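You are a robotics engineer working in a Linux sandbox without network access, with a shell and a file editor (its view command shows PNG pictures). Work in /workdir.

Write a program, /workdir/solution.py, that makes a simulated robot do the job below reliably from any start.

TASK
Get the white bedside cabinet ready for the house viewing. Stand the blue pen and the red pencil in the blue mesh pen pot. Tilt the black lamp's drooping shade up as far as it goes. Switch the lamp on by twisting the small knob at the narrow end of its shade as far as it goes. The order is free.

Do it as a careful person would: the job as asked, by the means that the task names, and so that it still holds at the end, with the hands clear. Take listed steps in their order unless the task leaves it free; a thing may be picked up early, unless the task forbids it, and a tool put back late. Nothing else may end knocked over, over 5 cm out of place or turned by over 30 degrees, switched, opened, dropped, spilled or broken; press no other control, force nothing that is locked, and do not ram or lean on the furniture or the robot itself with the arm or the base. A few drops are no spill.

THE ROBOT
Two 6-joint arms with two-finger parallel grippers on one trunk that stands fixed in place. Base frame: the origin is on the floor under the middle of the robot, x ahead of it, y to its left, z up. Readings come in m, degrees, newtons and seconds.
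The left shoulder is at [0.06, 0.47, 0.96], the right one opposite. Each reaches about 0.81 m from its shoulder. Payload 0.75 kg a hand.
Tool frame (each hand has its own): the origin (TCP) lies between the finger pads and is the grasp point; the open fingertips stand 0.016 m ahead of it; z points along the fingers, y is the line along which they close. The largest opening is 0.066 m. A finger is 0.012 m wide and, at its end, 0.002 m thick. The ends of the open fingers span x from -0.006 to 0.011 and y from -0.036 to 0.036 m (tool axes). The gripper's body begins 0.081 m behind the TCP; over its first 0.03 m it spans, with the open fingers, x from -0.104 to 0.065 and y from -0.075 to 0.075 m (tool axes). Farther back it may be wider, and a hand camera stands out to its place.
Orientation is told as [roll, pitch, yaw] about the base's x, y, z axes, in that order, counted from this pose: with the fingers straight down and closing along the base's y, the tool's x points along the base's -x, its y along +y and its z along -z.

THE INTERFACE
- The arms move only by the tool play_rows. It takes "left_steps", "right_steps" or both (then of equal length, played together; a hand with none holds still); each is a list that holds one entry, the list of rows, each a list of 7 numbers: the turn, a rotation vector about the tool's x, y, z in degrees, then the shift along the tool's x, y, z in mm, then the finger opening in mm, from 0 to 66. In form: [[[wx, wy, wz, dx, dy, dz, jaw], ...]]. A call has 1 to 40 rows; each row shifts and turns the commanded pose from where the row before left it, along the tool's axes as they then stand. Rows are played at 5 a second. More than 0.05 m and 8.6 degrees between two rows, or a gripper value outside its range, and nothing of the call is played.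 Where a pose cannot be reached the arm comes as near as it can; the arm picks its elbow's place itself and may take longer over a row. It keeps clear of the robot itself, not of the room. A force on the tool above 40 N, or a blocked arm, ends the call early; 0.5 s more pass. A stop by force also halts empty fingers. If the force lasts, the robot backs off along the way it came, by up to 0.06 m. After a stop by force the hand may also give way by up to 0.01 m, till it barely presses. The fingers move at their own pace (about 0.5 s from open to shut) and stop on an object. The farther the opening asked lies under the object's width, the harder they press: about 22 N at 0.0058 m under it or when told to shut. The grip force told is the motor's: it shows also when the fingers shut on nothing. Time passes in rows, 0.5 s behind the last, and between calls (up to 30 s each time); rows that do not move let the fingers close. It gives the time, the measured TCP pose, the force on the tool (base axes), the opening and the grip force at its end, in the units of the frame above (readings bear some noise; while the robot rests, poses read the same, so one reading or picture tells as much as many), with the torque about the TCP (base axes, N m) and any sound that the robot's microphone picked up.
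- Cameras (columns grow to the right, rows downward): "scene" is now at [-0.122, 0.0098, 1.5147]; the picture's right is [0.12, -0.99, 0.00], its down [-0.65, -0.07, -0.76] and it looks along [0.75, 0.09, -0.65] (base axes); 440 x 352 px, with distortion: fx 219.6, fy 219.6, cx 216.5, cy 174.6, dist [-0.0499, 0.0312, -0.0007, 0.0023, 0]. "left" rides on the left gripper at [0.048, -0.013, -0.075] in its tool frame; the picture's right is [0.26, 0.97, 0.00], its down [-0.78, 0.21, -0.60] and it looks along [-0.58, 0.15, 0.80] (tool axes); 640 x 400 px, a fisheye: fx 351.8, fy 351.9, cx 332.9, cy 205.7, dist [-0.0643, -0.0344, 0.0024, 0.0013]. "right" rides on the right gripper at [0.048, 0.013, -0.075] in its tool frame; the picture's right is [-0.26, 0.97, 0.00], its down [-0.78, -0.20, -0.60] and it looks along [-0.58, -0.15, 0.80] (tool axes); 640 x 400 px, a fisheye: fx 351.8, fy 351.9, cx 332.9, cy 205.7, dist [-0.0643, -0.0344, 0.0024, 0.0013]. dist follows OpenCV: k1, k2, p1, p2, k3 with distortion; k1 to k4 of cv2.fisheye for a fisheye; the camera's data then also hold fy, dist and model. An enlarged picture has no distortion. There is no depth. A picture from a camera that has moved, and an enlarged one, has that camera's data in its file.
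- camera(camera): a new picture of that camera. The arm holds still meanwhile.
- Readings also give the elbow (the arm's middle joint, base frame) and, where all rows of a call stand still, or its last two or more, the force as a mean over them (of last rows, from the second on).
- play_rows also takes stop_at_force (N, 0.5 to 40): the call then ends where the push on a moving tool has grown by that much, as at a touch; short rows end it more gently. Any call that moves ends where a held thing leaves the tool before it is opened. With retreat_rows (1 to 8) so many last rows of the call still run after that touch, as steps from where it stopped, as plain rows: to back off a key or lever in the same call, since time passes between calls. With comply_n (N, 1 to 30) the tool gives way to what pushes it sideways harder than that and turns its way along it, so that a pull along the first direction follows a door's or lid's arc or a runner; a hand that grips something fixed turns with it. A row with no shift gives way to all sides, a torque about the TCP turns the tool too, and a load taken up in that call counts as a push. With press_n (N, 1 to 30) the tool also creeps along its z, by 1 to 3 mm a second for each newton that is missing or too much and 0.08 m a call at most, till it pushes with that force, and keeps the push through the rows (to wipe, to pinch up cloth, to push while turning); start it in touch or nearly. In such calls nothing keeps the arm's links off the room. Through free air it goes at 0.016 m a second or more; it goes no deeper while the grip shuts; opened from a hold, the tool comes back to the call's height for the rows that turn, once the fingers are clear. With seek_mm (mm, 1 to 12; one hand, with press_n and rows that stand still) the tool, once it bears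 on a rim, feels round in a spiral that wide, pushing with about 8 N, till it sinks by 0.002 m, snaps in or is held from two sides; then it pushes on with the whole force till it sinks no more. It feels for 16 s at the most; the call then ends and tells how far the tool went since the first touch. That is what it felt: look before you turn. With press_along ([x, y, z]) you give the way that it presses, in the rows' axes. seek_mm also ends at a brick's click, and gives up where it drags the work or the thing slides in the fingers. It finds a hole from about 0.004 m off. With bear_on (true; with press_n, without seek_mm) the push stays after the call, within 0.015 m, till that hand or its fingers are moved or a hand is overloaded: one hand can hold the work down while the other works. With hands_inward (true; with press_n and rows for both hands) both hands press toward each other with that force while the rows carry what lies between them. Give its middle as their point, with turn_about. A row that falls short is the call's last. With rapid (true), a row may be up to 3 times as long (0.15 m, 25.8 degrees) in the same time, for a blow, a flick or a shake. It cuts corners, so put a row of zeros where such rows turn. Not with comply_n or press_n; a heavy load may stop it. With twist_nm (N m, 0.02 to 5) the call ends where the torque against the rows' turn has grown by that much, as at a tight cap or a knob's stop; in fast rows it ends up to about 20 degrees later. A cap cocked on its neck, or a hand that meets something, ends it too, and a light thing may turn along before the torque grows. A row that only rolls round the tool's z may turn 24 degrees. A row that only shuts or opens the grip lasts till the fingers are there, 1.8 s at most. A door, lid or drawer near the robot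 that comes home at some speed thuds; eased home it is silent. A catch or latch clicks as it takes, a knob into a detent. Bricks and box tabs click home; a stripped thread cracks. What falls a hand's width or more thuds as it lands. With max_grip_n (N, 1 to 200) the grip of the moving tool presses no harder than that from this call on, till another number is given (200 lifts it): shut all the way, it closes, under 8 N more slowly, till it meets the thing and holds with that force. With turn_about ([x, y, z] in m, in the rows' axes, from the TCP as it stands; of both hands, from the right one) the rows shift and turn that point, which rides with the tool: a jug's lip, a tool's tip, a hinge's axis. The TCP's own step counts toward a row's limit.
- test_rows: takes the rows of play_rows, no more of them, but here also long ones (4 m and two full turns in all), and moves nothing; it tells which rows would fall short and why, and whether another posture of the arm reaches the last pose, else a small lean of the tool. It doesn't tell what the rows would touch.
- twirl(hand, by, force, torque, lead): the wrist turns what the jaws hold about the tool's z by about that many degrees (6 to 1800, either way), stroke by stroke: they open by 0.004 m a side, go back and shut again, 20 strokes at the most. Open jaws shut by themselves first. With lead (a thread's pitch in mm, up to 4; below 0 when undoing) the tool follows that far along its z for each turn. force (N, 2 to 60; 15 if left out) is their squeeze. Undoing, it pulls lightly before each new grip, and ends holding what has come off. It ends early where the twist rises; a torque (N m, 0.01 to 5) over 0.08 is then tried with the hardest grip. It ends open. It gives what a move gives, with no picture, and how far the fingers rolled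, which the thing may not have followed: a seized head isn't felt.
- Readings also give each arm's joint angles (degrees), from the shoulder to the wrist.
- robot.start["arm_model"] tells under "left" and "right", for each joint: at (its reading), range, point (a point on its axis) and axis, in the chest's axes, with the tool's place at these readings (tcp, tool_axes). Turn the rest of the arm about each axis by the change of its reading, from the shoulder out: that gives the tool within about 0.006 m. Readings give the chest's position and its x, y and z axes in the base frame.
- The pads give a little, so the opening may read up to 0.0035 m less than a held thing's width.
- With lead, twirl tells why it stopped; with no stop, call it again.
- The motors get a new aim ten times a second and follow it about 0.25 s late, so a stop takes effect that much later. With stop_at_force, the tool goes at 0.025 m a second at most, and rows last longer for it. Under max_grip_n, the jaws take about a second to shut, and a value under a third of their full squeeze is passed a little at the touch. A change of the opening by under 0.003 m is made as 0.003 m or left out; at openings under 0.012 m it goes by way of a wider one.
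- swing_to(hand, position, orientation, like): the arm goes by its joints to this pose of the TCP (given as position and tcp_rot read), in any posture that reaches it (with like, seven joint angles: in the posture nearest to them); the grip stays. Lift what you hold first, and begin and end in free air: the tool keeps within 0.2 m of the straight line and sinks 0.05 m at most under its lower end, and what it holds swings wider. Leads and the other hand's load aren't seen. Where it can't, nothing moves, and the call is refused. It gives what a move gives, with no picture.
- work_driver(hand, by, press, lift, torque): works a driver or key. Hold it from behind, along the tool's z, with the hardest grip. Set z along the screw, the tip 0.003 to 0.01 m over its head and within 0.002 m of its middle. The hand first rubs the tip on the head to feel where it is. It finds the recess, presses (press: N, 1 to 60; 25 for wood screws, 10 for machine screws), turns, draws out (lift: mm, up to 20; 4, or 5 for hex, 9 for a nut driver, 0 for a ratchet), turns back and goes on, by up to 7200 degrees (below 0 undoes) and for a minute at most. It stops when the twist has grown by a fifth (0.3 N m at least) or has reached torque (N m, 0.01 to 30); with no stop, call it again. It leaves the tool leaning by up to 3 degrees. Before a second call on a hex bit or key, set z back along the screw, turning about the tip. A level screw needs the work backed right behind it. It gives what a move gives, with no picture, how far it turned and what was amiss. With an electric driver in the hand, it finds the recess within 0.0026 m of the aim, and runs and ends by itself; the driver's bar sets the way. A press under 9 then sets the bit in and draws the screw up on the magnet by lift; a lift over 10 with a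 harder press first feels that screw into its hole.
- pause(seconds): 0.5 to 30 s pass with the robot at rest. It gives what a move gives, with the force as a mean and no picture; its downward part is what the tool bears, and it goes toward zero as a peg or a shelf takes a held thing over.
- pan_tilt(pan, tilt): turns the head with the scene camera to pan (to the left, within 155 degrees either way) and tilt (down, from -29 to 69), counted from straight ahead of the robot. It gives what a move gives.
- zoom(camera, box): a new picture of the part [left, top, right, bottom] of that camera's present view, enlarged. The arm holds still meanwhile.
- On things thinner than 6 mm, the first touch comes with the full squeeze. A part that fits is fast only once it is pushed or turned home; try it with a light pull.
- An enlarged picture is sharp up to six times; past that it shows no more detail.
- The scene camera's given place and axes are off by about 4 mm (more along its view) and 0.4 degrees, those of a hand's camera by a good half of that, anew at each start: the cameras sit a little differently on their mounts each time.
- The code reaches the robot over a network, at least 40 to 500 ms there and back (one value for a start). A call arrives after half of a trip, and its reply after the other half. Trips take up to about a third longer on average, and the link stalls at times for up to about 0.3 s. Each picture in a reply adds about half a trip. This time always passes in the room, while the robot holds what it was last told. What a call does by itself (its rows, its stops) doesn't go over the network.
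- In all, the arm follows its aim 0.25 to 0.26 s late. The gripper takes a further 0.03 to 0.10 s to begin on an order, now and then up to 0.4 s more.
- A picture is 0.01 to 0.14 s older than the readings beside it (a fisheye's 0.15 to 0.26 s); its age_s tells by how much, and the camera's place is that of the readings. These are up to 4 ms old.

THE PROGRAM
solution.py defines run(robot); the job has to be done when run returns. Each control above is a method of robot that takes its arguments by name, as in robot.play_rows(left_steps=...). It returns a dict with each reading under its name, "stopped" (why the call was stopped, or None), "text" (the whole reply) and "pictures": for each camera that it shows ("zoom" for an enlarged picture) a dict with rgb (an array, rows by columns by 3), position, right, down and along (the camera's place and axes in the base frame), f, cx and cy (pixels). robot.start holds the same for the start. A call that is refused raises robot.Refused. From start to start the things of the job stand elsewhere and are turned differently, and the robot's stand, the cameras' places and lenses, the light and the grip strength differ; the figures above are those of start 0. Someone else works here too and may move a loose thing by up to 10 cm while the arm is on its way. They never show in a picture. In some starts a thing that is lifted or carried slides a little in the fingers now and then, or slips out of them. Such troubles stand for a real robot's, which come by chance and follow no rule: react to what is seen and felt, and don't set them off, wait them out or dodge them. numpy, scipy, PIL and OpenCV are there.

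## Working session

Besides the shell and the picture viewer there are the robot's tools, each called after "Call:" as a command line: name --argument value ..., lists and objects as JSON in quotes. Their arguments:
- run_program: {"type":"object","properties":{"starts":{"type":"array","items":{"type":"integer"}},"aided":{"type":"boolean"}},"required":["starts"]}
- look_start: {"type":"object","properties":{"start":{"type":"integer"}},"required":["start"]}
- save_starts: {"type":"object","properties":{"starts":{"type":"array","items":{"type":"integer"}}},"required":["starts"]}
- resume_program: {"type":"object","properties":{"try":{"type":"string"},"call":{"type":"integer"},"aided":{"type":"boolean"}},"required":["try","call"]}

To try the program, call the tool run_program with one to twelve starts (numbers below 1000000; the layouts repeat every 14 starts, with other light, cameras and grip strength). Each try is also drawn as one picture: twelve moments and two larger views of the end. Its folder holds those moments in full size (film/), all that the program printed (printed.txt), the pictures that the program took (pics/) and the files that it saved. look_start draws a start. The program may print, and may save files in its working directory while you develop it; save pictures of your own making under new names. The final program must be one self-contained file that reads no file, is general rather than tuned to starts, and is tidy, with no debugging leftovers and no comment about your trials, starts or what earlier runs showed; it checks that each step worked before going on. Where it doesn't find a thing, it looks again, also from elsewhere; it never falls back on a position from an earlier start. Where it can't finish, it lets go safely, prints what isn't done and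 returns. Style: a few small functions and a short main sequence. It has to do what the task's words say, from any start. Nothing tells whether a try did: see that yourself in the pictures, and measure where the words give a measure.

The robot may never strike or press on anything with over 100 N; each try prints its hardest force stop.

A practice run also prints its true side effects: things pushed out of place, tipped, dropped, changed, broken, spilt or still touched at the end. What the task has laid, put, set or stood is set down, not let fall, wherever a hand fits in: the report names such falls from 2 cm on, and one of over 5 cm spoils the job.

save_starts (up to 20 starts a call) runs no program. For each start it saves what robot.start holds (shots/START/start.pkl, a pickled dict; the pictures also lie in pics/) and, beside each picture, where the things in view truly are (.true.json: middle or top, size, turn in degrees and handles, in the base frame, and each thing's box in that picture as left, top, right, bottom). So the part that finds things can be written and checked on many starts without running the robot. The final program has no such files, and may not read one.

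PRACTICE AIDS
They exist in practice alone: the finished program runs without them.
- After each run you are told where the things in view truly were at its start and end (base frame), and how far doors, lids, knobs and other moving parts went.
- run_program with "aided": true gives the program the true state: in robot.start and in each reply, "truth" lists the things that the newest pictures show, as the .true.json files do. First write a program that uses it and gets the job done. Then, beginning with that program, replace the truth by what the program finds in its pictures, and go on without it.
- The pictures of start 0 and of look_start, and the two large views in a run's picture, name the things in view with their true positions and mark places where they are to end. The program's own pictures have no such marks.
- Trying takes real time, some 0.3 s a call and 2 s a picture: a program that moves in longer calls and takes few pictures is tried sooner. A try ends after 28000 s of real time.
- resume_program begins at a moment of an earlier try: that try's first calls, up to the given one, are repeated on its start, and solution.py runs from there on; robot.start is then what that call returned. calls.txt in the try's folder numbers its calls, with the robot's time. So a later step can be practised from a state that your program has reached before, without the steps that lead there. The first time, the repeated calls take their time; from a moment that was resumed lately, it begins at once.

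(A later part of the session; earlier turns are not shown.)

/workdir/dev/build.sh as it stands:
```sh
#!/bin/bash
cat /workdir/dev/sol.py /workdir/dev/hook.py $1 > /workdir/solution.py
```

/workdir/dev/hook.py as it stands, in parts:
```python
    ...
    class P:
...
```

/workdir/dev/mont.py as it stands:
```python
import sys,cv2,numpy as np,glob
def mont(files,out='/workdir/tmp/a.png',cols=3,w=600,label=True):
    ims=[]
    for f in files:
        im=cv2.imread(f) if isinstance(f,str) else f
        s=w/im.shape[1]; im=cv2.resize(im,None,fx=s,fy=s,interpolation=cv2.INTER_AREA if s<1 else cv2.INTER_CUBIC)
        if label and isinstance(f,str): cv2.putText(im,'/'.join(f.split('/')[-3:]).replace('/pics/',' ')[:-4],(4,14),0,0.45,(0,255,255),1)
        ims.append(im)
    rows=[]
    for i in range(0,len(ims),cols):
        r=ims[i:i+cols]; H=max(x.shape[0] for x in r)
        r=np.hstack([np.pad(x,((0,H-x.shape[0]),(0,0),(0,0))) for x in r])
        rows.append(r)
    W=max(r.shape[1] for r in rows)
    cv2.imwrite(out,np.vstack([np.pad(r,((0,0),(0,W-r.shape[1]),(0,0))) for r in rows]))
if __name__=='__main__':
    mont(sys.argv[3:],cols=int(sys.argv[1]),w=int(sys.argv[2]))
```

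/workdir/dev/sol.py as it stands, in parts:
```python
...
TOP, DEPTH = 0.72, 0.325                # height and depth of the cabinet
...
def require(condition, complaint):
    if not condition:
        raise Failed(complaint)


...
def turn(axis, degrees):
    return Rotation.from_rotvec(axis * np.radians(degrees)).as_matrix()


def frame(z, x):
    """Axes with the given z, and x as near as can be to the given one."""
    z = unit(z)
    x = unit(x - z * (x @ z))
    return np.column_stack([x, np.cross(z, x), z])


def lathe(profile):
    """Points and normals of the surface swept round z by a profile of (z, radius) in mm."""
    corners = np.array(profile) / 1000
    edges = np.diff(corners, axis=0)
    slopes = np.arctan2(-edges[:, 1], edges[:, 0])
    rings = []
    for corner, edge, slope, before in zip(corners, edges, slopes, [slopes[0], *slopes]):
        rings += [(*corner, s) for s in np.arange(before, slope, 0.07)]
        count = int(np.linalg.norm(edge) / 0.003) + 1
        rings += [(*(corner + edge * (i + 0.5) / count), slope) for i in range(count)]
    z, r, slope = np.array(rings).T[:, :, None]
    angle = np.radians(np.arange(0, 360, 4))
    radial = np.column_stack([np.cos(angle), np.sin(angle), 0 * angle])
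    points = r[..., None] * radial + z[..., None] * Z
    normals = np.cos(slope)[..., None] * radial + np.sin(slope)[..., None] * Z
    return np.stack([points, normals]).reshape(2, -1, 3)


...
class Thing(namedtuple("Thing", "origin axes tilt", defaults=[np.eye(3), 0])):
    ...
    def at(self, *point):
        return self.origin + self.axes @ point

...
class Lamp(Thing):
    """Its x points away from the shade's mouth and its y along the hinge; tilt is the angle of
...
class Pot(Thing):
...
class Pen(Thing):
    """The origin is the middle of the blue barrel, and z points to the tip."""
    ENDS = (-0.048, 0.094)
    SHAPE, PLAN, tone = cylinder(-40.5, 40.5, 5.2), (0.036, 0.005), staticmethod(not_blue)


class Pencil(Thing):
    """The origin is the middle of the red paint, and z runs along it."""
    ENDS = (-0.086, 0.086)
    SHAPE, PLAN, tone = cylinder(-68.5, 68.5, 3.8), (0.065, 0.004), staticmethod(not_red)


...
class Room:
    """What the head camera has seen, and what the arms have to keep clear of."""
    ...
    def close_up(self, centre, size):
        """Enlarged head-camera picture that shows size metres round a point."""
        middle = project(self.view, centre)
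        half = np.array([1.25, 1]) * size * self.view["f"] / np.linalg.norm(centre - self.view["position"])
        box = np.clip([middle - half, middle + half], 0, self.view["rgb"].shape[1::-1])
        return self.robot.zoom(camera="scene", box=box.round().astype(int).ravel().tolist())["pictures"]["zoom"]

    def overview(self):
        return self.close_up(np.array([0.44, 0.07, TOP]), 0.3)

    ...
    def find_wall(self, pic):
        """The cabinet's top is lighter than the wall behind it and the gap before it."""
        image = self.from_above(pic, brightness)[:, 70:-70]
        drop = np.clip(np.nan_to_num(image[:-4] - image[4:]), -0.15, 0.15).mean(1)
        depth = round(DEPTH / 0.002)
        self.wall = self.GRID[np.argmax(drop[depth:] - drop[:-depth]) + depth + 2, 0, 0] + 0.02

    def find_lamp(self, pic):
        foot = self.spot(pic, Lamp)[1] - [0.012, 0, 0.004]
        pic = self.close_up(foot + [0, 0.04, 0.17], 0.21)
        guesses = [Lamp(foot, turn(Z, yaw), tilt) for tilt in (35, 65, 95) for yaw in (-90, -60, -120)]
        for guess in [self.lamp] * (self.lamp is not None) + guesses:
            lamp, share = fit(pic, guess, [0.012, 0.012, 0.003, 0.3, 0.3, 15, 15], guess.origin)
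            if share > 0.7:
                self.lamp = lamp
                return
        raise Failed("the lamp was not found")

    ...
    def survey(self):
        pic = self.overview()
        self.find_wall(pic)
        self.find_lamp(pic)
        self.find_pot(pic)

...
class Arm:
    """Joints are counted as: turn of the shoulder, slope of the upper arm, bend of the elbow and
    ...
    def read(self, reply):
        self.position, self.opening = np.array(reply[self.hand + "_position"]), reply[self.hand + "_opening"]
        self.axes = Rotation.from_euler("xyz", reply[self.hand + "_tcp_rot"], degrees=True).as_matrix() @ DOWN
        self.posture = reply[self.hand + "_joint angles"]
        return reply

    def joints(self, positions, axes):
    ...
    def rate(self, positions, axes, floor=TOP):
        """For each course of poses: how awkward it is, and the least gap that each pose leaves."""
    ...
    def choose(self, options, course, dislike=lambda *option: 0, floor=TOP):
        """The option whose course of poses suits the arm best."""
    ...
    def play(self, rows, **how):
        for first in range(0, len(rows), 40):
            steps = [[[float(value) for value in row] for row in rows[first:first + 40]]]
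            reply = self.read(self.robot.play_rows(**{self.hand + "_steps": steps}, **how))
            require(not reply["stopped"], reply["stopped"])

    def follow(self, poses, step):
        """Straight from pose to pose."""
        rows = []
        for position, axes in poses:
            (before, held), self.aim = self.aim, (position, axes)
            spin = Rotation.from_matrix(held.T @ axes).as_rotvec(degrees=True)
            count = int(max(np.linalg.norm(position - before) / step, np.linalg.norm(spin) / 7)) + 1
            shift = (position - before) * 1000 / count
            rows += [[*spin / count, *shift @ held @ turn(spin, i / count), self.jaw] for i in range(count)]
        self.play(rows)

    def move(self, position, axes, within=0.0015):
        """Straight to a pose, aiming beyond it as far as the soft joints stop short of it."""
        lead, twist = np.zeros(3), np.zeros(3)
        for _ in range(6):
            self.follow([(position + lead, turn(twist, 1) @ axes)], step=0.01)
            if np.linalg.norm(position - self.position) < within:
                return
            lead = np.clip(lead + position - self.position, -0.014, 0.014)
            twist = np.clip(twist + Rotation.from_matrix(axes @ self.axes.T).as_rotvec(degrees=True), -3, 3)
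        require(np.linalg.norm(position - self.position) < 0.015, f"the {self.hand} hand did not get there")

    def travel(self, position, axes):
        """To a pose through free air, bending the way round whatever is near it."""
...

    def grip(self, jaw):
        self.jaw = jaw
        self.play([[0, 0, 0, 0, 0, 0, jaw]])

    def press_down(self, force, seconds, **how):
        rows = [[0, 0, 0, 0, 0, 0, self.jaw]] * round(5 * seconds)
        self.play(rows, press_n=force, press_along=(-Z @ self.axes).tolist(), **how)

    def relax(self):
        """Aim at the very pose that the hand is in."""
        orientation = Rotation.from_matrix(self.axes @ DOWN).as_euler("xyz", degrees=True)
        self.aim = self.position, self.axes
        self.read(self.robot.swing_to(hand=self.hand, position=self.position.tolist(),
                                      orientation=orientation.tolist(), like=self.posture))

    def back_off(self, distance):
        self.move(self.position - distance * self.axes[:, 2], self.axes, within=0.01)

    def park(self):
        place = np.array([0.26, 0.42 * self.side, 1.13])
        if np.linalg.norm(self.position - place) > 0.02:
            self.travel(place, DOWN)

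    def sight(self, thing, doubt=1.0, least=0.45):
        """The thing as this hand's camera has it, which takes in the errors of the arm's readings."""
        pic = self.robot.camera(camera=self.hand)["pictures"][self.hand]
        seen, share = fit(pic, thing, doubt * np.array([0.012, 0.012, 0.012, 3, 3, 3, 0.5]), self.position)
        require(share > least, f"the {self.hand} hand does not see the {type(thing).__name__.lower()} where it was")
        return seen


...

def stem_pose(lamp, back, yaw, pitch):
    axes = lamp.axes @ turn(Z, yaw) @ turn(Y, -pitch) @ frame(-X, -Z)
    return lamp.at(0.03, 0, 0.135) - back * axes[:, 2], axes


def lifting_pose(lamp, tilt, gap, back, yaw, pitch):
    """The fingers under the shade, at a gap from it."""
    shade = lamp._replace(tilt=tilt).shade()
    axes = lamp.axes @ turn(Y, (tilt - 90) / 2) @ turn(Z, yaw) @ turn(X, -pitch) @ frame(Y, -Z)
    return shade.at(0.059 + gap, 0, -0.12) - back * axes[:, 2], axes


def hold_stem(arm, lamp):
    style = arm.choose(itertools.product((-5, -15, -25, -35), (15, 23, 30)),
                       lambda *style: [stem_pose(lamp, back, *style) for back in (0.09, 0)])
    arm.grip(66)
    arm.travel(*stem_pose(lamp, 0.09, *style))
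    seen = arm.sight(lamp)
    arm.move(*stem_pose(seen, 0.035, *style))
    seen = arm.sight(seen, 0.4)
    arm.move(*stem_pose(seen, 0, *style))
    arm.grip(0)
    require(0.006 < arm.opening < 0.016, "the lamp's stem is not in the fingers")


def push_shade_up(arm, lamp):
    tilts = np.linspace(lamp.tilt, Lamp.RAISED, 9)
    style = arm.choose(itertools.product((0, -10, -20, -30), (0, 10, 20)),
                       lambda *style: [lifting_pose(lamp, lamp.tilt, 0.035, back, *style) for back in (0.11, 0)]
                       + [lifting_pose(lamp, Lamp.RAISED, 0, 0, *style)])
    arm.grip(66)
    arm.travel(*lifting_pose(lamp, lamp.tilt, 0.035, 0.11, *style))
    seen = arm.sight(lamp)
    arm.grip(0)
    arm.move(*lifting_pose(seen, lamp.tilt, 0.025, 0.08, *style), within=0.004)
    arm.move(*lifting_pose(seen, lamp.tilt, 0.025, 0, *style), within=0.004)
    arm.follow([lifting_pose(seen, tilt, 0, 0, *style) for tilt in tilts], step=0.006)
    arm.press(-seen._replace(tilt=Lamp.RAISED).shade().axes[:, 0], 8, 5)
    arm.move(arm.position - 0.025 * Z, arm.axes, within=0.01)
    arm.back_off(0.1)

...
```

```bash
cd /workdir; r=$(ls -d runs/* | tail -1); grep -v '^left_\|^right_\|^chest' $r/printed.txt | cut -c1-220 | head -170; python3 dev/mont.py 4 480 $(ls $r/pics/*.png | tail -4)
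```

```text
  0.0 l __init__:333 [0.3034 0.1831 1.1457] F [-0.3, -0.9, -0.4] o 0.066 q [50, 7, 65, 0, 109, 50]  
  0.0 r __init__:333 [ 0.2733 -0.0982  1.1454] F [-0.5, 0.8, 0.6] o 0.066 q [60, 20, 46, 0, 115, 60]  
  3.9 l travel:433<park:457 [0.2626 0.4201 1.1285] lag [-2.6 -0.1  1.5] [ 0.2 -0.4 -0.1] F [11.0, -3.9, 8.5] o 0.066 q [14, -27, 102, 0, 104, 14]  
  5.1 l move:411<travel:434 [0.262  0.421  1.1289] lag [-2.  -1.   1.1] [ 0.3 -0.3 -0. ] F [10.4, -2.6, 8.1] o 0.066 q [13, -27, 102, 0, 105, 13]  
 10.0 r travel:433<park:457 [ 0.2619 -0.4194  1.1282] lag [-1.9 -0.6  1.8] [-0.5 -0.5  0. ] F [10.4, 3.8, 9.2] o 0.066 q [14, -27, 103, 1, 104, 14]  
 11.2 r move:411<travel:434 [ 0.2617 -0.4203  1.1279] lag [-1.7  0.3  2.1] [-0.5 -0.6  0.1] F [9.8, 2.8, 7.4] o 0.066 q [13, -27, 103, 1, 104, 14]  
  FIT 01 Lamp share 0.99 at [ 0.4613 -0.0985  0.7144] moved mm [ 9.3 -0.5 -5.6] rot [-0.2  0.6  8. ] tilt -27.9 cap moved [ 6.2  0.9 -5.8]
  FIT 02 Pot share 0.96 at [0.4053 0.2629 0.7196] moved mm [-0.7 -1.1 -0.4] rot [-0.2  0.   0. ] z [0.    0.004 1.   ]
wall 0.6080000000000003
 17.1 l grip:438 [0.2607 0.4212 1.1281] lag [-0.7 -1.2  1.9] [ 0.4 -0.5 -0. ] F [5.2, -1.3, 4.2] o 0.0241 q [13, -27, 103, 0, 105, 13]  
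 23.6 l travel:433 [0.4189 0.1621 0.7973] lag [ 1.1 -2.1 -2.3] [ 0.  -0.4 -0.2] F [-8.8, 7.7, 4.4] o 0.0241 q [41, 27, 111, -3, 18, 5]  
 24.8 l move:411<travel:434 [0.4197 0.1611 0.7972] lag [ 0.3 -1.1 -2.2] [ 0.2 -0.2 -0.1] F [-7.9, 5.4, 5.5] o 0.0241 q [41, 27, 111, -2, 17, 5]  
 26.7 l move:411 [0.4196 0.1605 0.7686] lag [ 0.4 -0.5 -3.6] [ 0.2 -0.2  0.1] F [-8.1, 6.2, 6.2] o 0.0241 q [41, 31, 111, -3, 13, 5]  
 28.0 l move:411 [0.4209 0.1611 0.7647] lag [-0.5 -1.6 -3.3] [ 0.1 -0.1 -0.2] F [-6.4, 7.5, 6.4] o 0.0241 q [41, 32, 111, -6, 12, 8]  
 32.1 l press_down:442 [0.4224 0.1579 0.7581] lag [-2.   1.6  3.3] [0.4 0.6 0.3] F [-6.8, 5.4, 10.1] o 0.0241 q [41, 33, 111, -8, 11, 9]  
 34.6 l press_down:442 [0.4227 0.1575 0.7582] lag [-2.3  2.   3.2] [0.4 0.7 0.3] F [-7.8, 6.2, 10.4] o 0.0241 q [41, 33, 110, -8, 11, 9]  
 36.1 l  [0.4227 0.1572 0.7582] lag [-2.3  2.3  3.2] [0.4 0.7 0.3] F [-6.1, 4.7, 10.1] o 0.0241 q [41, 33, 110, -8, 11, 9]  
0.02, -0.02]
head pan, tilt: [1.2, 46.9]
 39.0 l grip:438 [0.4232 0.1564 0.7583] lag [-2.8  3.1  3.1] [0.5 0.8 0.3] F [-2.6, 1.3, 9.8] o 0.0139 q [41, 33, 110, -7, 11, 9]  
 40.4 l grip:438 [0.4233 0.1561 0.7584] lag [-2.9  3.4  3. ] [0.6 0.8 0.5] F [-2.4, 0.4, 9.2] o 0.0 q [41, 33, 110, -7, 10, 9]  
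 41.7 l relax:448 [0.4234 0.1562 0.7583] lag [-0.1 -0.1  0.1] [-0.1  0.1  0.1] F [-1.1, 0.0, 6.9] o 0.0 q [41, 33, 110, -7, 10, 9]  
 43.0 l  [0.4221 0.1573 0.7573] lag [ 1.2 -1.2  6.1] [-0.7 -0.1  0.7] F [2.1, -2.2, 1.9] o 0.0 q [41, 33, 110, -7, 11, 8]  
 44.2 l  [0.4203 0.1589 0.7569] lag [ 3.  -2.8 11.5] [-1.1 -0.6  0.6] F [4.3, -4.5, -3.3] o 0.0 q [41, 33, 110, -7, 12, 8]  
 45.4 l  [0.419  0.16   0.7568] lag [ 4.3 -3.9 16.6] [-1.4 -1.2  0.5] F [5.2, -4.8, -7.1] o 0.0 q [41, 33, 110, -6, 12, 7]  
 46.6 l move:411 [0.4188 0.1609 0.7568] lag [ 1.2 -0.9  8.2] [-0.8 -0.4  0.9] F [6.0, -6.7, 0.5] o 0.0 q [41, 33, 110, -5, 13, 6]  
 47.9 l move:411 [0.4174 0.1622 0.7574] lag [ 3.8 -3.1 15.8] [-1.4 -1.3  0.8] F [11.3, -9.4, -7.8] o 0.0 q [41, 33, 111, -4, 13, 7]  
 49.2 l move:411 [0.4177 0.163  0.7585] lag [ 6.1 -6.1 20.5] [-1.9 -2.2 -0.2] F [8.0, -8.2, -9.0] o 0.0 q [41, 32, 111, -6, 13, 8]  
 50.4 l move:411 [0.4204 0.1597 0.7605] lag [ 5.7 -5.8 18.5] [-1.8 -1.9  0. ] F [10.1, -9.4, -8.0] o 0.0 q [41, 32, 111, -6, 12, 8]  
 51.6 l move:411 [0.4204 0.1595 0.7607] lag [ 5.3 -5.3 18.3] [-1.6 -1.5 -0.2] F [6.9, -4.4, -9.7] o 0.0 q [41, 32, 111, -6, 11, 9]  
 52.8 l move:411 [0.4183 0.1592 0.7605] lag [ 7.  -4.5 18.5] [-1.4 -1.6  0.2] F [4.0, -5.3, -9.0] o 0.0 q [41, 32, 111, -4, 12, 6]  
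 56.7 l press_down:442 [0.4206 0.1572 0.7459] lag [ 4.7 -2.5 33.1] [-0.8 -0.7  0.4] F [-10.7, 8.9, 9.4] o 0.0 q [41, 35, 111, -6, 8, 8]  
 58.1 l  [0.4208 0.157  0.746 ] lag [-0.2  0.2  4.9] [0. 0. 0.] F [-5.3, 4.1, 2.0] o 0.0 q [41, 35, 111, -6, 8, 7]  
 59.3 l  [0.4197 0.1583 0.7451] lag [ 0.9 -1.1 10.8] [-0.4 -0.3  0.2] F [-2.0, 1.4, -3.6] o 0.0 q [41, 35, 111, -5, 9, 7]  
 60.5 l  [0.4183 0.1594 0.7447] lag [ 2.3 -2.2 16.2] [-0.8 -0.9 -0. ] F [3.2, -2.8, -9.3] o 0.0 q [41, 35, 111, -5, 10, 7]  
 61.7 l  [0.4177 0.1599 0.7471] lag [ 2.9 -2.7 18.8] [-0.9 -1.2 -0.2] F [3.7, -3.8, -10.9] o 0.0 q [41, 34, 111, -4, 10, 6]  
 63.0 l  [0.4187 0.1593 0.7524] lag [ 1.9 -2.1 18.5] [-0.7 -1.1 -0.2] F [6.8, -6.7, -12.0] o 0.0 q [41, 34, 111, -4, 11, 6]  
 64.2 l relax:448 [0.4172 0.1604 0.7497] lag [ 1.5 -1.1  2.7] [-0.4 -0.3 -0. ] F [-3.1, 4.3, 5.7] o 0.0 q [41, 34, 111, -4, 11, 6]  
 65.7 l grip:438 [0.4173 0.1603 0.7494] lag [ 1.4 -1.   3. ] [-0.3 -0.3  0.1] F [2.7, -2.8, 4.5] o 0.0241 q [41, 34, 111, -4, 11, 6]  
  FAILED: the left hand has no free way
Traceback (most recent call last):
  File "solution.py", line 595, in run
    left.travel(P+[0,0,.03],R); left.move(P,R)
    ~~~~~~~~~~~^^^^^^^^^^^^^^^
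  File "solution.py", line 432, in travel
    require(gaps.min() > min(gaps[0], gaps[-1], 0.03) - 0.012 > -1, f"the {self.hand} hand has no free way")
    ~~~~~~~^^^^^^^^^^^^^^^^^^^^^^^^^^^^^^^^^^^^^^^^^^^^^^^^^^^^^^^^^^^^^^^^^^^^^^^^^^^^^^^^^^^^^^^^^^^^^^^^^
  File "solution.py", line 587, in require
    _req(c,why)
    ~~~~^^^^^^^
  File "solution.py", line 29, in require
    raise Failed(complaint)
<run_path>.Failed: the left hand has no free way
```

View /workdir/tmp/a.png

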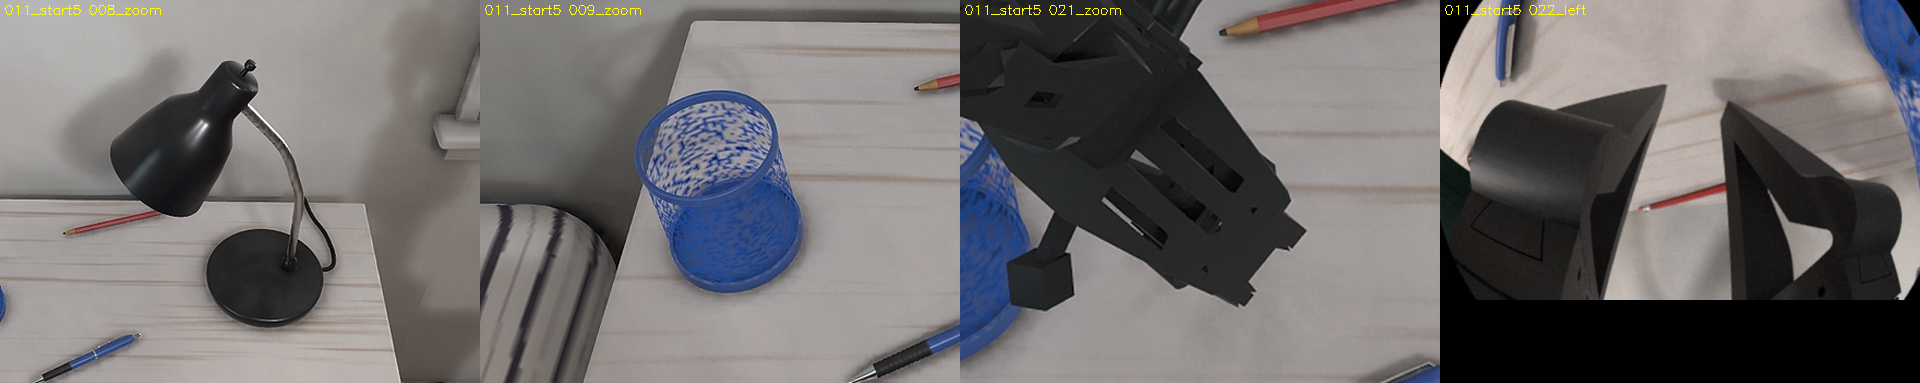

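```bash
cd /workdir/dev; python3 - <<'E'
s=open('sol.py').read()
a=s.index('    def relax('); b=s.index('    def back_off(')
s=s[:a]+s[b:]
s=s.replace('''        self.posture = reply[self.hand + "_joint angles"]\n''','')
s=s.replace("np.clip(lead + position - self.position, -0.014, 0.014)","np.clip(lead + position - self.position, -0.014, [0.014, 0.014, 0.026])")
s=s.replace('''            require(not reply["stopped"], reply["stopped"])
''','''            if reply["stopped"] or "press_n" in how:
                self.aim = self.position, self.axes
            require(not reply["stopped"], reply["stopped"])
        return reply
''')
s=s.replace('''    def follow(self, poses, step):''','''    def follow(self, poses, step, **how):''').replace('''for i in range(count)]
        self.play(rows)''','''for i in range(count)]
        return self.play(rows, **how)''')
s=s.replace('''    def grip(self, jaw):
        self.jaw = jaw
        self.play([[0, 0, 0, 0, 0, 0, jaw]])''','''    def grip(self, jaw, force=200):
        self.jaw = jaw
        self.play([[0, 0, 0, 0, 0, 0, jaw]], max_grip_n=force)''')
a=s.index('def stem_pose(')
s=s[:a]+'''def stem_pose(lamp, back, yaw, pitch):
    axes = lamp.axes @ turn(Z, yaw) @ turn(Y, -pitch) @ frame(-X, -Z)
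    return lamp.at(0.03, 0, 0.145) - back * axes[:, 2], axes


def lifting_pose(lamp, tilt, gap, back, yaw, pitch):
    """The fingers under the shade, at a gap from it."""
    shade = lamp._replace(tilt=tilt).shade()
    axes = lamp.axes @ turn(Y, (tilt - 90) / 2) @ turn(Z, yaw) @ turn(X, -pitch) @ frame(Y, -Z)
    return shade.at(0.059 + gap, 0, -0.12) - back * axes[:, 2], axes


def hold_stem(arm, lamp):
    arm.grip(66)
    style = arm.choose(itertools.product((-5, -15, -25, -35), (15, 23, 30)),
                       lambda *style: [stem_pose(lamp, back, *style) for back in (0.09, 0)],
                       lambda yaw, pitch: (yaw / 15) ** 2)
    arm.travel(*stem_pose(lamp, 0.09, *style))
    seen = arm.sight(lamp)
    arm.move(*stem_pose(seen, 0.035, *style))
    seen = arm.sight(seen, 0.4)
    arm.move(*stem_pose(seen, 0, *style))
    arm.grip(0)
    require(0.005 < arm.opening < 0.016, "the lamp's stem is not in the fingers")
    arm.press_down(10, 2, bear_on=True)


def push_shade_up(arm, lamp):
    arm.grip(66)
    style = arm.choose(itertools.product((0, -10, -20, -30), (0, 10, 20)),
                       lambda *style: [lifting_pose(lamp, lamp.tilt, 0.035, back, *style) for back in (0.11, 0)]
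                       + [lifting_pose(lamp, Lamp.RAISED, 0, 0, *style)])
    arm.travel(*lifting_pose(lamp, lamp.tilt, 0.035, 0.11, *style))
    seen = arm.sight(lamp)
    arm.grip(0)
    arm.move(*lifting_pose(seen, lamp.tilt, 0.025, 0.08, *style), within=0.004)
    arm.move(*lifting_pose(seen, lamp.tilt, 0.025, 0, *style), within=0.004)
    arm.follow([lifting_pose(seen, tilt, 0, 0, *style) for tilt in np.linspace(lamp.tilt, Lamp.RAISED, 9)], 0.006)
    arm.move(*lifting_pose(seen, Lamp.RAISED + 4, 0, 0, *style), within=0.003)
    arm.move(*lifting_pose(seen, Lamp.RAISED, 0.025, 0, *style), within=0.008)
    arm.move(*lifting_pose(seen, Lamp.RAISED, 0.025, 0.11, *style), within=0.02)


def raise_shade(room, left, right):
    """The hinge is stiff and the lamp light, so one hand holds the stem while the other pushes."""
    hold_stem(right, room.lamp)
    push_shade_up(left, room.lamp)
    right.grip(66)
    right.back_off(0.09)
    room.lamp = room.lamp._replace(tilt=Lamp.RAISED)
    left.park()
    room.find_lamp(room.overview())
    require(room.lamp.tilt > Lamp.RAISED - 1.5, "the shade is not all the way up")


def knob_pose(lamp, back, aside, roll):
    shade = lamp.shade()
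    axes = shade.axes @ turn(Z, roll) @ frame(-Z, X)
    return shade.at(0.001, 0, 0.023 + back) + aside * axes[:, 0], axes


def switch_on(room, arm):
    start, end = -45, 15
    arm.grip(66)
    arm.travel(*knob_pose(room.lamp, 0.06, 0.07, start))
    seen = arm.sight(room.lamp)
    arm.move(*knob_pose(seen, 0.03, 0.04, start))
    seen = arm.sight(seen, 0.3)
    arm.move(*knob_pose(seen, 0.015, 0, start))
    seen = arm.sight(seen, 0.2)
    arm.grip(24)
    for stroke in range(3):
        arm.move(*knob_pose(seen, 0, 0, start))
        arm.grip(0, 12)
        require(0.006 < arm.opening < 0.013, "the knob is not in the fingers")
        room.close_up(room.lamp.shade().origin, .07)
        for _ in range(3):
            arm.follow([(arm.aim[0], arm.aim[1] @ turn(Z, (start - end) / 3))], 0.01)
        arm.grip(24)
    arm.back_off(0.06)


# ---------------------------------------------------------------- pen and pencil

def grasp_pose(stick, back, way, slope, lean):
    """Fingertips round the stick near one end, sloping toward the other, which lies along way * z."""
    along = way * stick.axes[:, 2]
    axes = turn(along, lean) @ frame(-Z + along * along[2], -along) @ turn(Y, slope - 90)
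    return stick.at(0, 0, stick.ENDS[way < 0] + way * stick.HOLD) - (0.014 + back) * axes[:, 2], axes


def choose_grasp(arm, stick):
    return arm.choose(itertools.product((1, -1), (48, 55, 62, 69, 76), (0, -8, 8, -16, 16, -24, 24)),
                      lambda *style: [grasp_pose(stick, back, *style) for back in (0.06, 0.03, 0)],
                      lambda way, slope, lean: ((slope - 65) / 12) ** 2 + (lean / 7) ** 2, floor=TOP - 0.035)
'''
s=s.replace("ENDS = (-0.048, 0.094)","ENDS, HOLD = (-0.048, 0.094), 0.03").replace("ENDS = (-0.086, 0.086)","ENDS, HOLD = (-0.086, 0.086), 0.048")
s=s.replace("pic = self.close_up(foot + [0, 0.04, 0.17], 0.21)","pic = self.close_up(foot + [0, 0.04, 0.2], 0.23)")
s=s.replace("for tilt in (35, 65, 95) for yaw in (-90, -60, -120)]","for yaw in (-90, -60, -120) for tilt in (40, 80)]")
open('sol.py','w').write(s)
E
cat > t8.py <<'E'
exec(open('sol.py').read())
import pickle,json,time
np.set_printoptions(precision=3,suppress=True,linewidth=200)
class RB: pass
for s in range(14):
    rb=RB(); rb.start=pickle.load(open(f'../shots/{s}/start.pkl','rb')); T={t['name']:t for t in json.load(open(f'../shots/{s}/pics/000_scene.true.json'))['things']}
    room=Room(rb); room.find_wall(room.view); L,R=Arm(rb,room,'left'),Arm(rb,room,'right'); R.position=np.array([.26,-.42,1.13]); L.jaw=50
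    room.lamp=Lamp(np.array([.51 if s in(2,8) else .46,-.045 if s in(1,7) else -.095,.72]),turn(Z,-84),97.2); room.pot=Pot(np.array(T['pen pot']['centre'][:2]+[.72]))
    for k,n in ((Pen,'pen'),(Pencil,'pencil')):
        d=turn(Z,T[n]['yaw'])@X; st=k(np.array(T[n]['centre'])-d*np.mean(k.ENDS),frame(d,Z))
        try: o=choose_grasp(L,st)
        except Failed as e: print(s,n,e); continue
        c=[grasp_pose(st,b,*o) for b in (.06,0)]; P=np.array([p[0] for p in c]);A=np.array([p[1] for p in c]); cost,g=L.rate(P[None],A[None],TOP-.035)
        print(s,n,o,'cost %.1f'%cost[0],g[0],L.joints(P,A).round().astype(int).tolist(),P[1],A[1][:,2],A[1][:,0])
E
python3 t8.py
cat > e1.py <<'E'
def run(robot):
    room=Room(robot); left,right=Arm(robot,room,'left'),Arm(robot,room,'right')
    left.park(); right.park(); room.survey(); print('wall',room.wall)
    raise_shade(room,left,right)
    MOM[0]=1
    switch_on(room,right)
    right.park()
    room.survey()
    room.close_up(room.lamp.shade().at(0,0,-.1),.15)
E
./build.sh e1.py
```

```text
0 pen (-1, 76, -8) cost 1.2 [0.048 0.026] [[-33, 44, 85, 6, 66, 166], [-32, 50, 90, 7, 56, 166]] [0.39  0.287 0.738] [-0.17   0.219 -0.961] [ 0.906 -0.348 -0.24 ]
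0 pencil (1, 69, 0) cost 0.1 [0.049 0.037] [[-53, 41, 94, 25, 31, -57], [-52, 51, 89, 29, 26, -60]] [0.397 0.113 0.737] [ 0.344 -0.099 -0.934] [-0.897  0.257 -0.358]
1 pen (-1, 76, 0) cost 0.6 [0.045 0.025] [[-35, 40, 94, -3, 33, 8], [-35, 49, 90, -3, 27, 8]] [0.447 0.191 0.739] [ 0.183 -0.159 -0.97 ] [-0.732  0.637 -0.242]
1 pencil (1, 69, 0) cost 0.1 [0.051 0.037] [[-45, 40, 96, -29, 33, 70], [-47, 50, 92, -33, 28, 74]] [0.346 0.092 0.737] [-0.013 -0.358 -0.934] [ 0.033  0.933 -0.358]
2 pen (1, 62, 0) cost 0.1 [0.04  0.038] [[-64, 40, 100, 37, 51, -123], [-60, 48, 100, 43, 43, -127]] [0.336 0.186 0.737] [ 0.394  0.256 -0.883] [-0.741 -0.481 -0.469]
2 pencil (-1, 62, 0) cost 2.4 [0.041 0.022] [[-44, 50, 79, 30, 30, -56], [-43, 61, 70, 31, 28, -55]] [0.515 0.117 0.736] [ 0.459 -0.098 -0.883] [-0.864  0.184 -0.469]
3 pen (-1, 69, 0) cost 0.7 [0.04  0.027] [[-34, 45, 86, -23, 58, 123], [-37, 51, 88, -27, 50, 125]] [0.351 0.167 0.738] [-0.286 -0.216 -0.934] [ 0.746  0.562 -0.358]
3 pencil (1, 69, 0) cost 0.1 [0.051 0.037] [[-29, 50, 75, -20, 39, 49], [-31, 60, 70, -21, 35, 50]] [0.517 0.151 0.737] [ 0.151 -0.325 -0.934] [-0.395  0.846 -0.358]
4 pen (1, 62, 0) cost 0.1 [0.066 0.038] [[-21, 42, 95, -28, 60, 136], [-24, 49, 97, -33, 52, 139]] [0.352 0.243 0.737] [-0.354 -0.308 -0.883] [ 0.666  0.579 -0.469]
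4 pencil (-1, 62, 0) cost 0.4 [0.03  0.037] [[-38, 70, 39, -23, 87, 128], [-40, 72, 46, -24, 78, 129]] [0.396 0.082 0.736] [-0.444 -0.153 -0.883] [ 0.835  0.287 -0.469]
5 pen (-1, 76, 0) cost 2.0 [0.047 0.018] [[-48, 30, 111, -7, 25, 19], [-49, 41, 108, -10, 18, 21]] [0.318 0.16  0.739] [ 0.117 -0.212 -0.97 ] [-0.47   0.849 -0.242]
5 pencil (-1, 62, 8) cost 2.1 [0.033 0.017] [[-30, 52, 76, -28, 29, 66], [-31, 62, 67, -28, 27, 65]] [0.542 0.127 0.736] [ 0.262 -0.409 -0.874] [-0.211  0.86  -0.465]
6 pen (1, 76, 0) cost 1.7 [0.019 0.03 ] [[-60, 32, 108, 16, 30, -48], [-59, 43, 105, 21, 22, -52]] [0.292 0.132 0.739] [ 0.217 -0.106 -0.97 ] [-0.872  0.425 -0.242]
6 pencil (1, 69, 0) cost 0.1 [0.035 0.037] [[-48, 48, 81, 24, 39, -62], [-46, 57, 76, 26, 34, -63]] [0.463 0.124 0.737] [ 0.358 -0.019 -0.934] [-0.932  0.049 -0.358]
7 pen (1, 62, 0) cost 0.1 [0.057 0.038] [[-52, 37, 106, 31, 54, -138], [-48, 44, 108, 38, 45, -142]] [0.338 0.291 0.737] [ 0.213  0.418 -0.883] [-0.401 -0.787 -0.469]
7 pencil (1, 62, 0) cost 0.1 [0.082 0.037] [[-23, 36, 107, -46, 40, 114], [-27, 46, 105, -55, 33, 120]] [0.371 0.209 0.736] [-0.082 -0.462 -0.883] [ 0.153  0.87  -0.469]
8 pen (1, 76, 0) cost 1.2 [0.088 0.038] [[-38, 26, 118, 7, 22, -18], [-37, 38, 115, 12, 14, -22]] [0.363 0.251 0.739] [ 0.217 -0.106 -0.97 ] [-0.872  0.425 -0.242]
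8 pencil (-1, 62, 0) cost 0.1 [0.038 0.037] [[-43, 56, 68, 18, 31, -33], [-42, 66, 58, 17, 30, -32]] [0.541 0.082 0.736] [ 0.432 -0.183 -0.883] [-0.813  0.345 -0.469]
9 pen (1, 69, 0) cost 0.7 [0.046 0.032] [[-43, 39, 98, 20, 25, -42], [-42, 49, 93, 24, 20, -45]] [0.435 0.167 0.738] [ 0.339 -0.117 -0.934] [-0.883  0.304 -0.358]
9 pencil (-1, 69, 0) cost 0.1 [0.049 0.037] [[-42, 41, 93, -30, 40, 85], [-45, 50, 90, -34, 34, 88]] [0.345 0.101 0.737] [-0.093 -0.346 -0.934] [ 0.242  0.902 -0.358]
10 pen (-1, 62, 0) cost 0.1 [0.057 0.037] [[-21, 39, 101, -43, 43, 112], [-25, 48, 98, -49, 37, 117]] [0.397 0.209 0.737] [-0.09  -0.461 -0.883] [ 0.168  0.867 -0.469]
10 pencil (-1, 76, 0) cost 0.3 [0.033 0.036] [[-56, 37, 98, -9, 32, 28], [-57, 47, 95, -11, 25, 30]] [0.294 0.08  0.738] [ 0.054 -0.236 -0.97 ] [-0.218  0.945 -0.242]
11 pen (-1, 69, 0) cost 0.5 [0.048 0.038] [[-48, 34, 108, -31, 25, 65], [-50, 44, 103, -40, 19, 73]] [0.306 0.113 0.738] [ 0.025 -0.357 -0.934] [-0.065  0.931 -0.358]
11 pencil (1, 76, 0) cost 1.5 [0.04  0.018] [[-37, 46, 81, -10, 41, 36], [-38, 55, 78, -11, 35, 36]] [0.45  0.134 0.738] [ 0.098 -0.221 -0.97 ] [-0.395  0.886 -0.242]
12 pen (-1, 62, 0) cost 0.1 [0.071 0.038] [[-23, 36, 107, -48, 36, 107], [-27, 46, 103, -57, 30, 114]] [0.39  0.206 0.737] [-0.008 -0.469 -0.883] [ 0.015  0.883 -0.469]
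12 pencil (-1, 76, 0) cost 1.6 [0.018 0.031] [[-66, 43, 88, 16, 41, -58], [-65, 51, 85, 18, 35, -60]] [0.296 0.052 0.738] [ 0.229 -0.079 -0.97 ] [-0.917  0.316 -0.242]
13 pen (-1, 62, 0) cost 0.1 [0.075 0.038] [[-54, 44, 91, 33, 57, -125], [-50, 51, 92, 38, 49, -128]] [0.39  0.221 0.737] [ 0.302  0.36  -0.883] [-0.568 -0.676 -0.469]
13 pencil (-1, 62, 0) cost 0.1 [0.038 0.037] [[-37, 62, 55, -25, 78, 128], [-40, 66, 60, -26, 70, 129]] [0.374 0.096 0.736] [-0.432 -0.183 -0.883] [ 0.813  0.345 -0.469]
```

Call:
run_program --starts '[5,2]' --aided true

```text
start 5: the program crashed; ended at 149 s after 74 calls; force stops 0; side effects: none; picture: runs/012_start5/film.png
truly, at the start (base frame, m): pen middle [0.34, 0.121, 0.725], turned 119.0 degrees; pen pot middle [0.408, 0.267, 0.769], turned 179.0 degrees; pencil middle [0.557, 0.085, 0.724], turned 108.0 degrees; lamp shade middle [0.447, -0.001, 0.986], turned to -28.0 degrees (shut -30.0, open 35.0); lamp switch middle [0.454, -0.053, 1.063], turned to -0.0 degrees (shut 0.0, open 90.0); desk lamp middle [0.46, -0.095, 0.871], turned -82.0 degrees
truly, at the end (base frame, m): pen middle [0.34, 0.121, 0.725], turned 119.0 degrees; pen pot middle [0.408, 0.267, 0.769], turned 179.0 degrees; pencil middle [0.557, 0.085, 0.724], turned 108.0 degrees; lamp shade middle [0.464, 0.006, 1.041], turned to 28.6 degrees (shut -30.0, open 35.0); lamp switch middle [0.47, -0.087, 1.04], turned to 0.4 degrees (shut 0.0, open 90.0); desk lamp middle [0.471, -0.092, 0.871], turned -86.0 degrees
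truly, parts that move: lamp shade turns from -30 (shut) to 35 (open) degrees: -28 at the start, -28.4 to 35 on the way, 28.6 at the end; lamp switch turns from 0 (shut) to 90 (open) degrees: -0 at the start, -0 to 1.8 on the way, 0.4 at the end; tide pools book cover turns from 0 (shut) to 180 (open) degrees: -0 at the start, -0 to -0 on the way, -0 at the end
238 q [24, 34, 94, 104, 75, -84]   M [0.17, -0.06, 0.38]
     T lamp switch [0.471, -0.089, 1.036] 1.8 None None
141.7 r move:413<switch_on:536 [ 0.462  -0.0856  0.9994] lag [-7.3  3.1 40.4] [ 2.1 -3.6  0.9] F [-8.2, -6.4, -7.8] o 0.0231 q [24, 33, 94, 103, 74, -83]   M [0.38, -0.03, 0.23]
     T lamp shade [0.464, 0.005, 1.045] 33.0 None None
     T lamp switch [0.471, -0.087, 1.037] 0.0 None None
     T desk lamp [0.471, -0.092, 0.872] None -86.0 0
142.8 r move:413<switch_on:536 [ 0.4619 -0.0847  1.0015] lag [-10.4   1.4  43.2] [ 2.8 -3.2  1.3] F [10.0, 2.9, -8.4] o 0.0231 q [24, 33, 94, 104, 74, -84]   M [-0.44, -0.14, -0.2]
     T lamp shade [0.464, 0.006, 1.043] 30.4 None None
     T lamp switch [0.47, -0.087, 1.039] -0.0 None None
144.1 r move:413<switch_on:536 [ 0.459  -0.0849  1.0041] lag [-10.7  -0.1  40.6] [ 2.2 -3.7  1.2] F [16.5, 8.8, -6.8] o 0.0238 q [24, 33, 94, 105, 76, -85]   M [-0.37, -0.03, -0.26]
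     T lamp shade [0.464, 0.006, 1.041] 28.7 None None
     T lamp switch [0.47, -0.087, 1.04] -0.0 None None
     T desk lamp [0.471, -0.092, 0.871] None -86.0 0
145.2 r move:413<switch_on:536 [ 0.4572 -0.0851  1.0067] lag [-9.2 -1.4 38. ] [ 1.5 -3.5  1. ] F [14.2, 7.2, -8.1] o 0.0238 q [24, 33, 94, 105, 76, -85]   M [0.3, 0.02, 0.19]
     T lamp shade [0.464, 0.006, 1.041] 28.6 None None
146.4 r move:413<switch_on:536 [ 0.4576 -0.0863  1.0068] lag [-8.1 -1.4 37.9] [ 1.5 -3.3  0.8] F [14.1, 6.2, -7.6] o 0.0238 q [24, 33, 94, 104, 75, -84]   M [0.33, 0.04, 0.22]
148.4 r grip:440<switch_on:537 [ 0.4574 -0.0872  1.007 ] lag [-7.9 -0.5 37.7] [ 1.7 -3.3  0.9] F [3.4, 2.3, -6.9] o 0.0 q [24, 32, 94, 104, 75, -84]   M [-0.19, 0.02, -0.33]
     T lamp switch [0.47, -0.087, 1.04] 0.4 None None
  FAILED: the knob is not in the fingers
Traceback (most recent call last):
  File "solution.py", line 614, in run
    switch_on(room,right)
    ~~~~~~~~~^^^^^^^^^^^^
  File "solution.py", line 538, in switch_on
    require(0.006 < arm.opening < 0.013, "the knob is not in the fingers")
    ~~~~~~~^^^^^^^^^^^^^^^^^^^^^^^^^^^^^^^^^^^^^^^^^^^^^^^^^^^^^^^^^^^^^^^
  File "solution.py", line 608, in require
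    _req(c,why)
    ~~~~^^^^^^^
  File "solution.py", line 29, in require
    raise Failed(complaint)
<run_path>.Failed: the knob is not in the fingers

start 2: the program crashed; ended at 114 s after 66 calls; force stops 0; side effects: none; picture: runs/012_start2/film.png
truly, at the start (base frame, m): pen middle [0.376, 0.212, 0.725], turned 33.0 degrees; pen pot middle [0.566, 0.203, 0.769], turned -145.0 degrees; pencil middle [0.559, 0.108, 0.724], turned 168.0 degrees; lamp shade middle [0.497, -0.001, 0.986], turned to -28.0 degrees (shut -30.0, open 35.0); lamp switch middle [0.504, -0.053, 1.063], turned to -0.0 degrees (shut 0.0, open 90.0)
truly, at the end (base frame, m): pen middle [0.376, 0.212, 0.725], turned 33.0 degrees; pen pot middle [0.566, 0.203, 0.769], turned -145.0 degrees; pencil middle [0.559, 0.108, 0.724], turned 168.0 degrees; lamp shade middle [0.518, 0.004, 1.047], turned to 34.9 degrees (shut -30.0, open 35.0); lamp switch middle [0.521, -0.088, 1.035], turned to 0.0 degrees (shut 0.0, open 90.0); desk lamp middle [0.521, -0.092, 0.871], turned -88.0 degrees
truly, parts that move: lamp shade turns from -30 (shut) to 35 (open) degrees: -28 at the start, -28.3 to 35 on the way, 34.9 at the end; lamp switch turns from 0 (shut) to 90 (open) degrees: -0 at the start, -0 to -0 on the way, 0 at the end; tide pools book cover turns from 0 (shut) to 180 (open) degrees: -0 at the start, -0 to -0 on the way, -0 at the end; cabinet right door turns from 0 (shut) to 105 (open) degrees: 0 at the start, 0 to 0 on the way, 0 at the end
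switch_on:530 [ 0.464  -0.0991  0.9691] lag [-5.9 -0.5 39.1] [ 1.4 -3.   0.7] F [17.5, 7.4, -9.1] o 0.066 q [22, 39, 90, 100, 81, -90]   M [-0.4, -0.02, -0.22]
105.8 r move:413<switch_on:530 [ 0.4633 -0.0992  0.9697] lag [-5.3 -0.7 38.5] [ 1.2 -2.8  0.7] F [17.7, 6.8, -8.8] o 0.066 q [22, 39, 91, 100, 81, -90]   M [-0.05, 0.05, 0.0]
  FIT 08 Lamp share 0.79 at [ 0.522  -0.0855  0.7056] moved mm [12.1 -2.   4. ] rot [ 0.5 -1.2 -0.5] tilt 34.5 cap moved [ 5.9 -4.3  3.7]
109.2 r move:413<switch_on:532 [ 0.495  -0.0878  0.9944] lag [-1.5  2.  21.8] [ 0.5 -1.1  0.7] F [-16.8, -8.4, 3.0] o 0.066 q [22, 41, 81, 99, 78, -82]   M [0.33, 0.01, 0.27]
110.5 r move:413<switch_on:532 [ 0.4962 -0.0845  0.9981] lag [-4.3  0.6 40. ] [ 1.4 -3.2  0.8] F [-1.3, -1.8, -5.0] o 0.066 q [22, 41, 80, 98, 78, -80]   M [0.19, 0.02, 0.31]
111.3 r move:413<switch_on:532 [ 0.4966 -0.0842  1.    ] lag [-7.4 -1.  42.2] [ 1.7 -3.4  1. ] F [19.0, 8.2, -6.4] o 0.066 q [22, 41, 80, 99, 78, -82]   M [-0.38, 0.0, -0.3]
112.2 r move:413<switch_on:532 [ 0.4935 -0.0852  1.0004] lag [-7.5 -1.7 41.8] [ 1.8 -3.3  0.9] F [19.9, 8.8, -6.2] o 0.066 q [22, 41, 80, 99, 79, -82]   M [-0.39, -0.04, -0.27]
113.1 r move:413<switch_on:532 [ 0.4922 -0.0855  0.9999] lag [-6.2 -2.  42.3] [ 1.7 -3.3  0.8] F [19.7, 8.3, -6.4] o 0.066 q [22, 41, 81, 99, 79, -82]   M [-0.42, 0.04, -0.31]
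114.0 r move:413<switch_on:532 [ 0.492  -0.0856  1.0002] lag [-4.8 -2.2 42. ] [ 1.5 -3.3  0.6] F [8.1, 5.8, -6.0] o 0.066 q [22, 40, 81, 99, 79, -82]   M [-0.33, -0.04, -0.36]
  FAILED: the right hand did not get there
Traceback (most recent call last):
  File "solution.py", line 614, in run
    switch_on(room,right)
    ~~~~~~~~~^^^^^^^^^^^^
  File "solution.py", line 532, in switch_on
    arm.move(*knob_pose(seen, 0.015, 0, start))
    ~~~~~~~~^^^^^^^^^^^^^^^^^^^^^^^^^^^^^^^^^^^
  File "solution.py", line 418, in move
    require(np.linalg.norm(position - self.position) < 0.015, f"the {self.hand} hand did not get there")
    ~~~~~~~^^^^^^^^^^^^^^^^^^^^^^^^^^^^^^^^^^^^^^^^^^^^^^^^^^^^^^^^^^^^^^^^^^^^^^^^^^^^^^^^^^^^^^^^^^^^^
  File "solution.py", line 608, in require
    _req(c,why)
    ~~~~^^^^^^^
  File "solution.py", line 29, in require
    raise Failed(complaint)
<run_path>.Failed: the right hand did not get there
```

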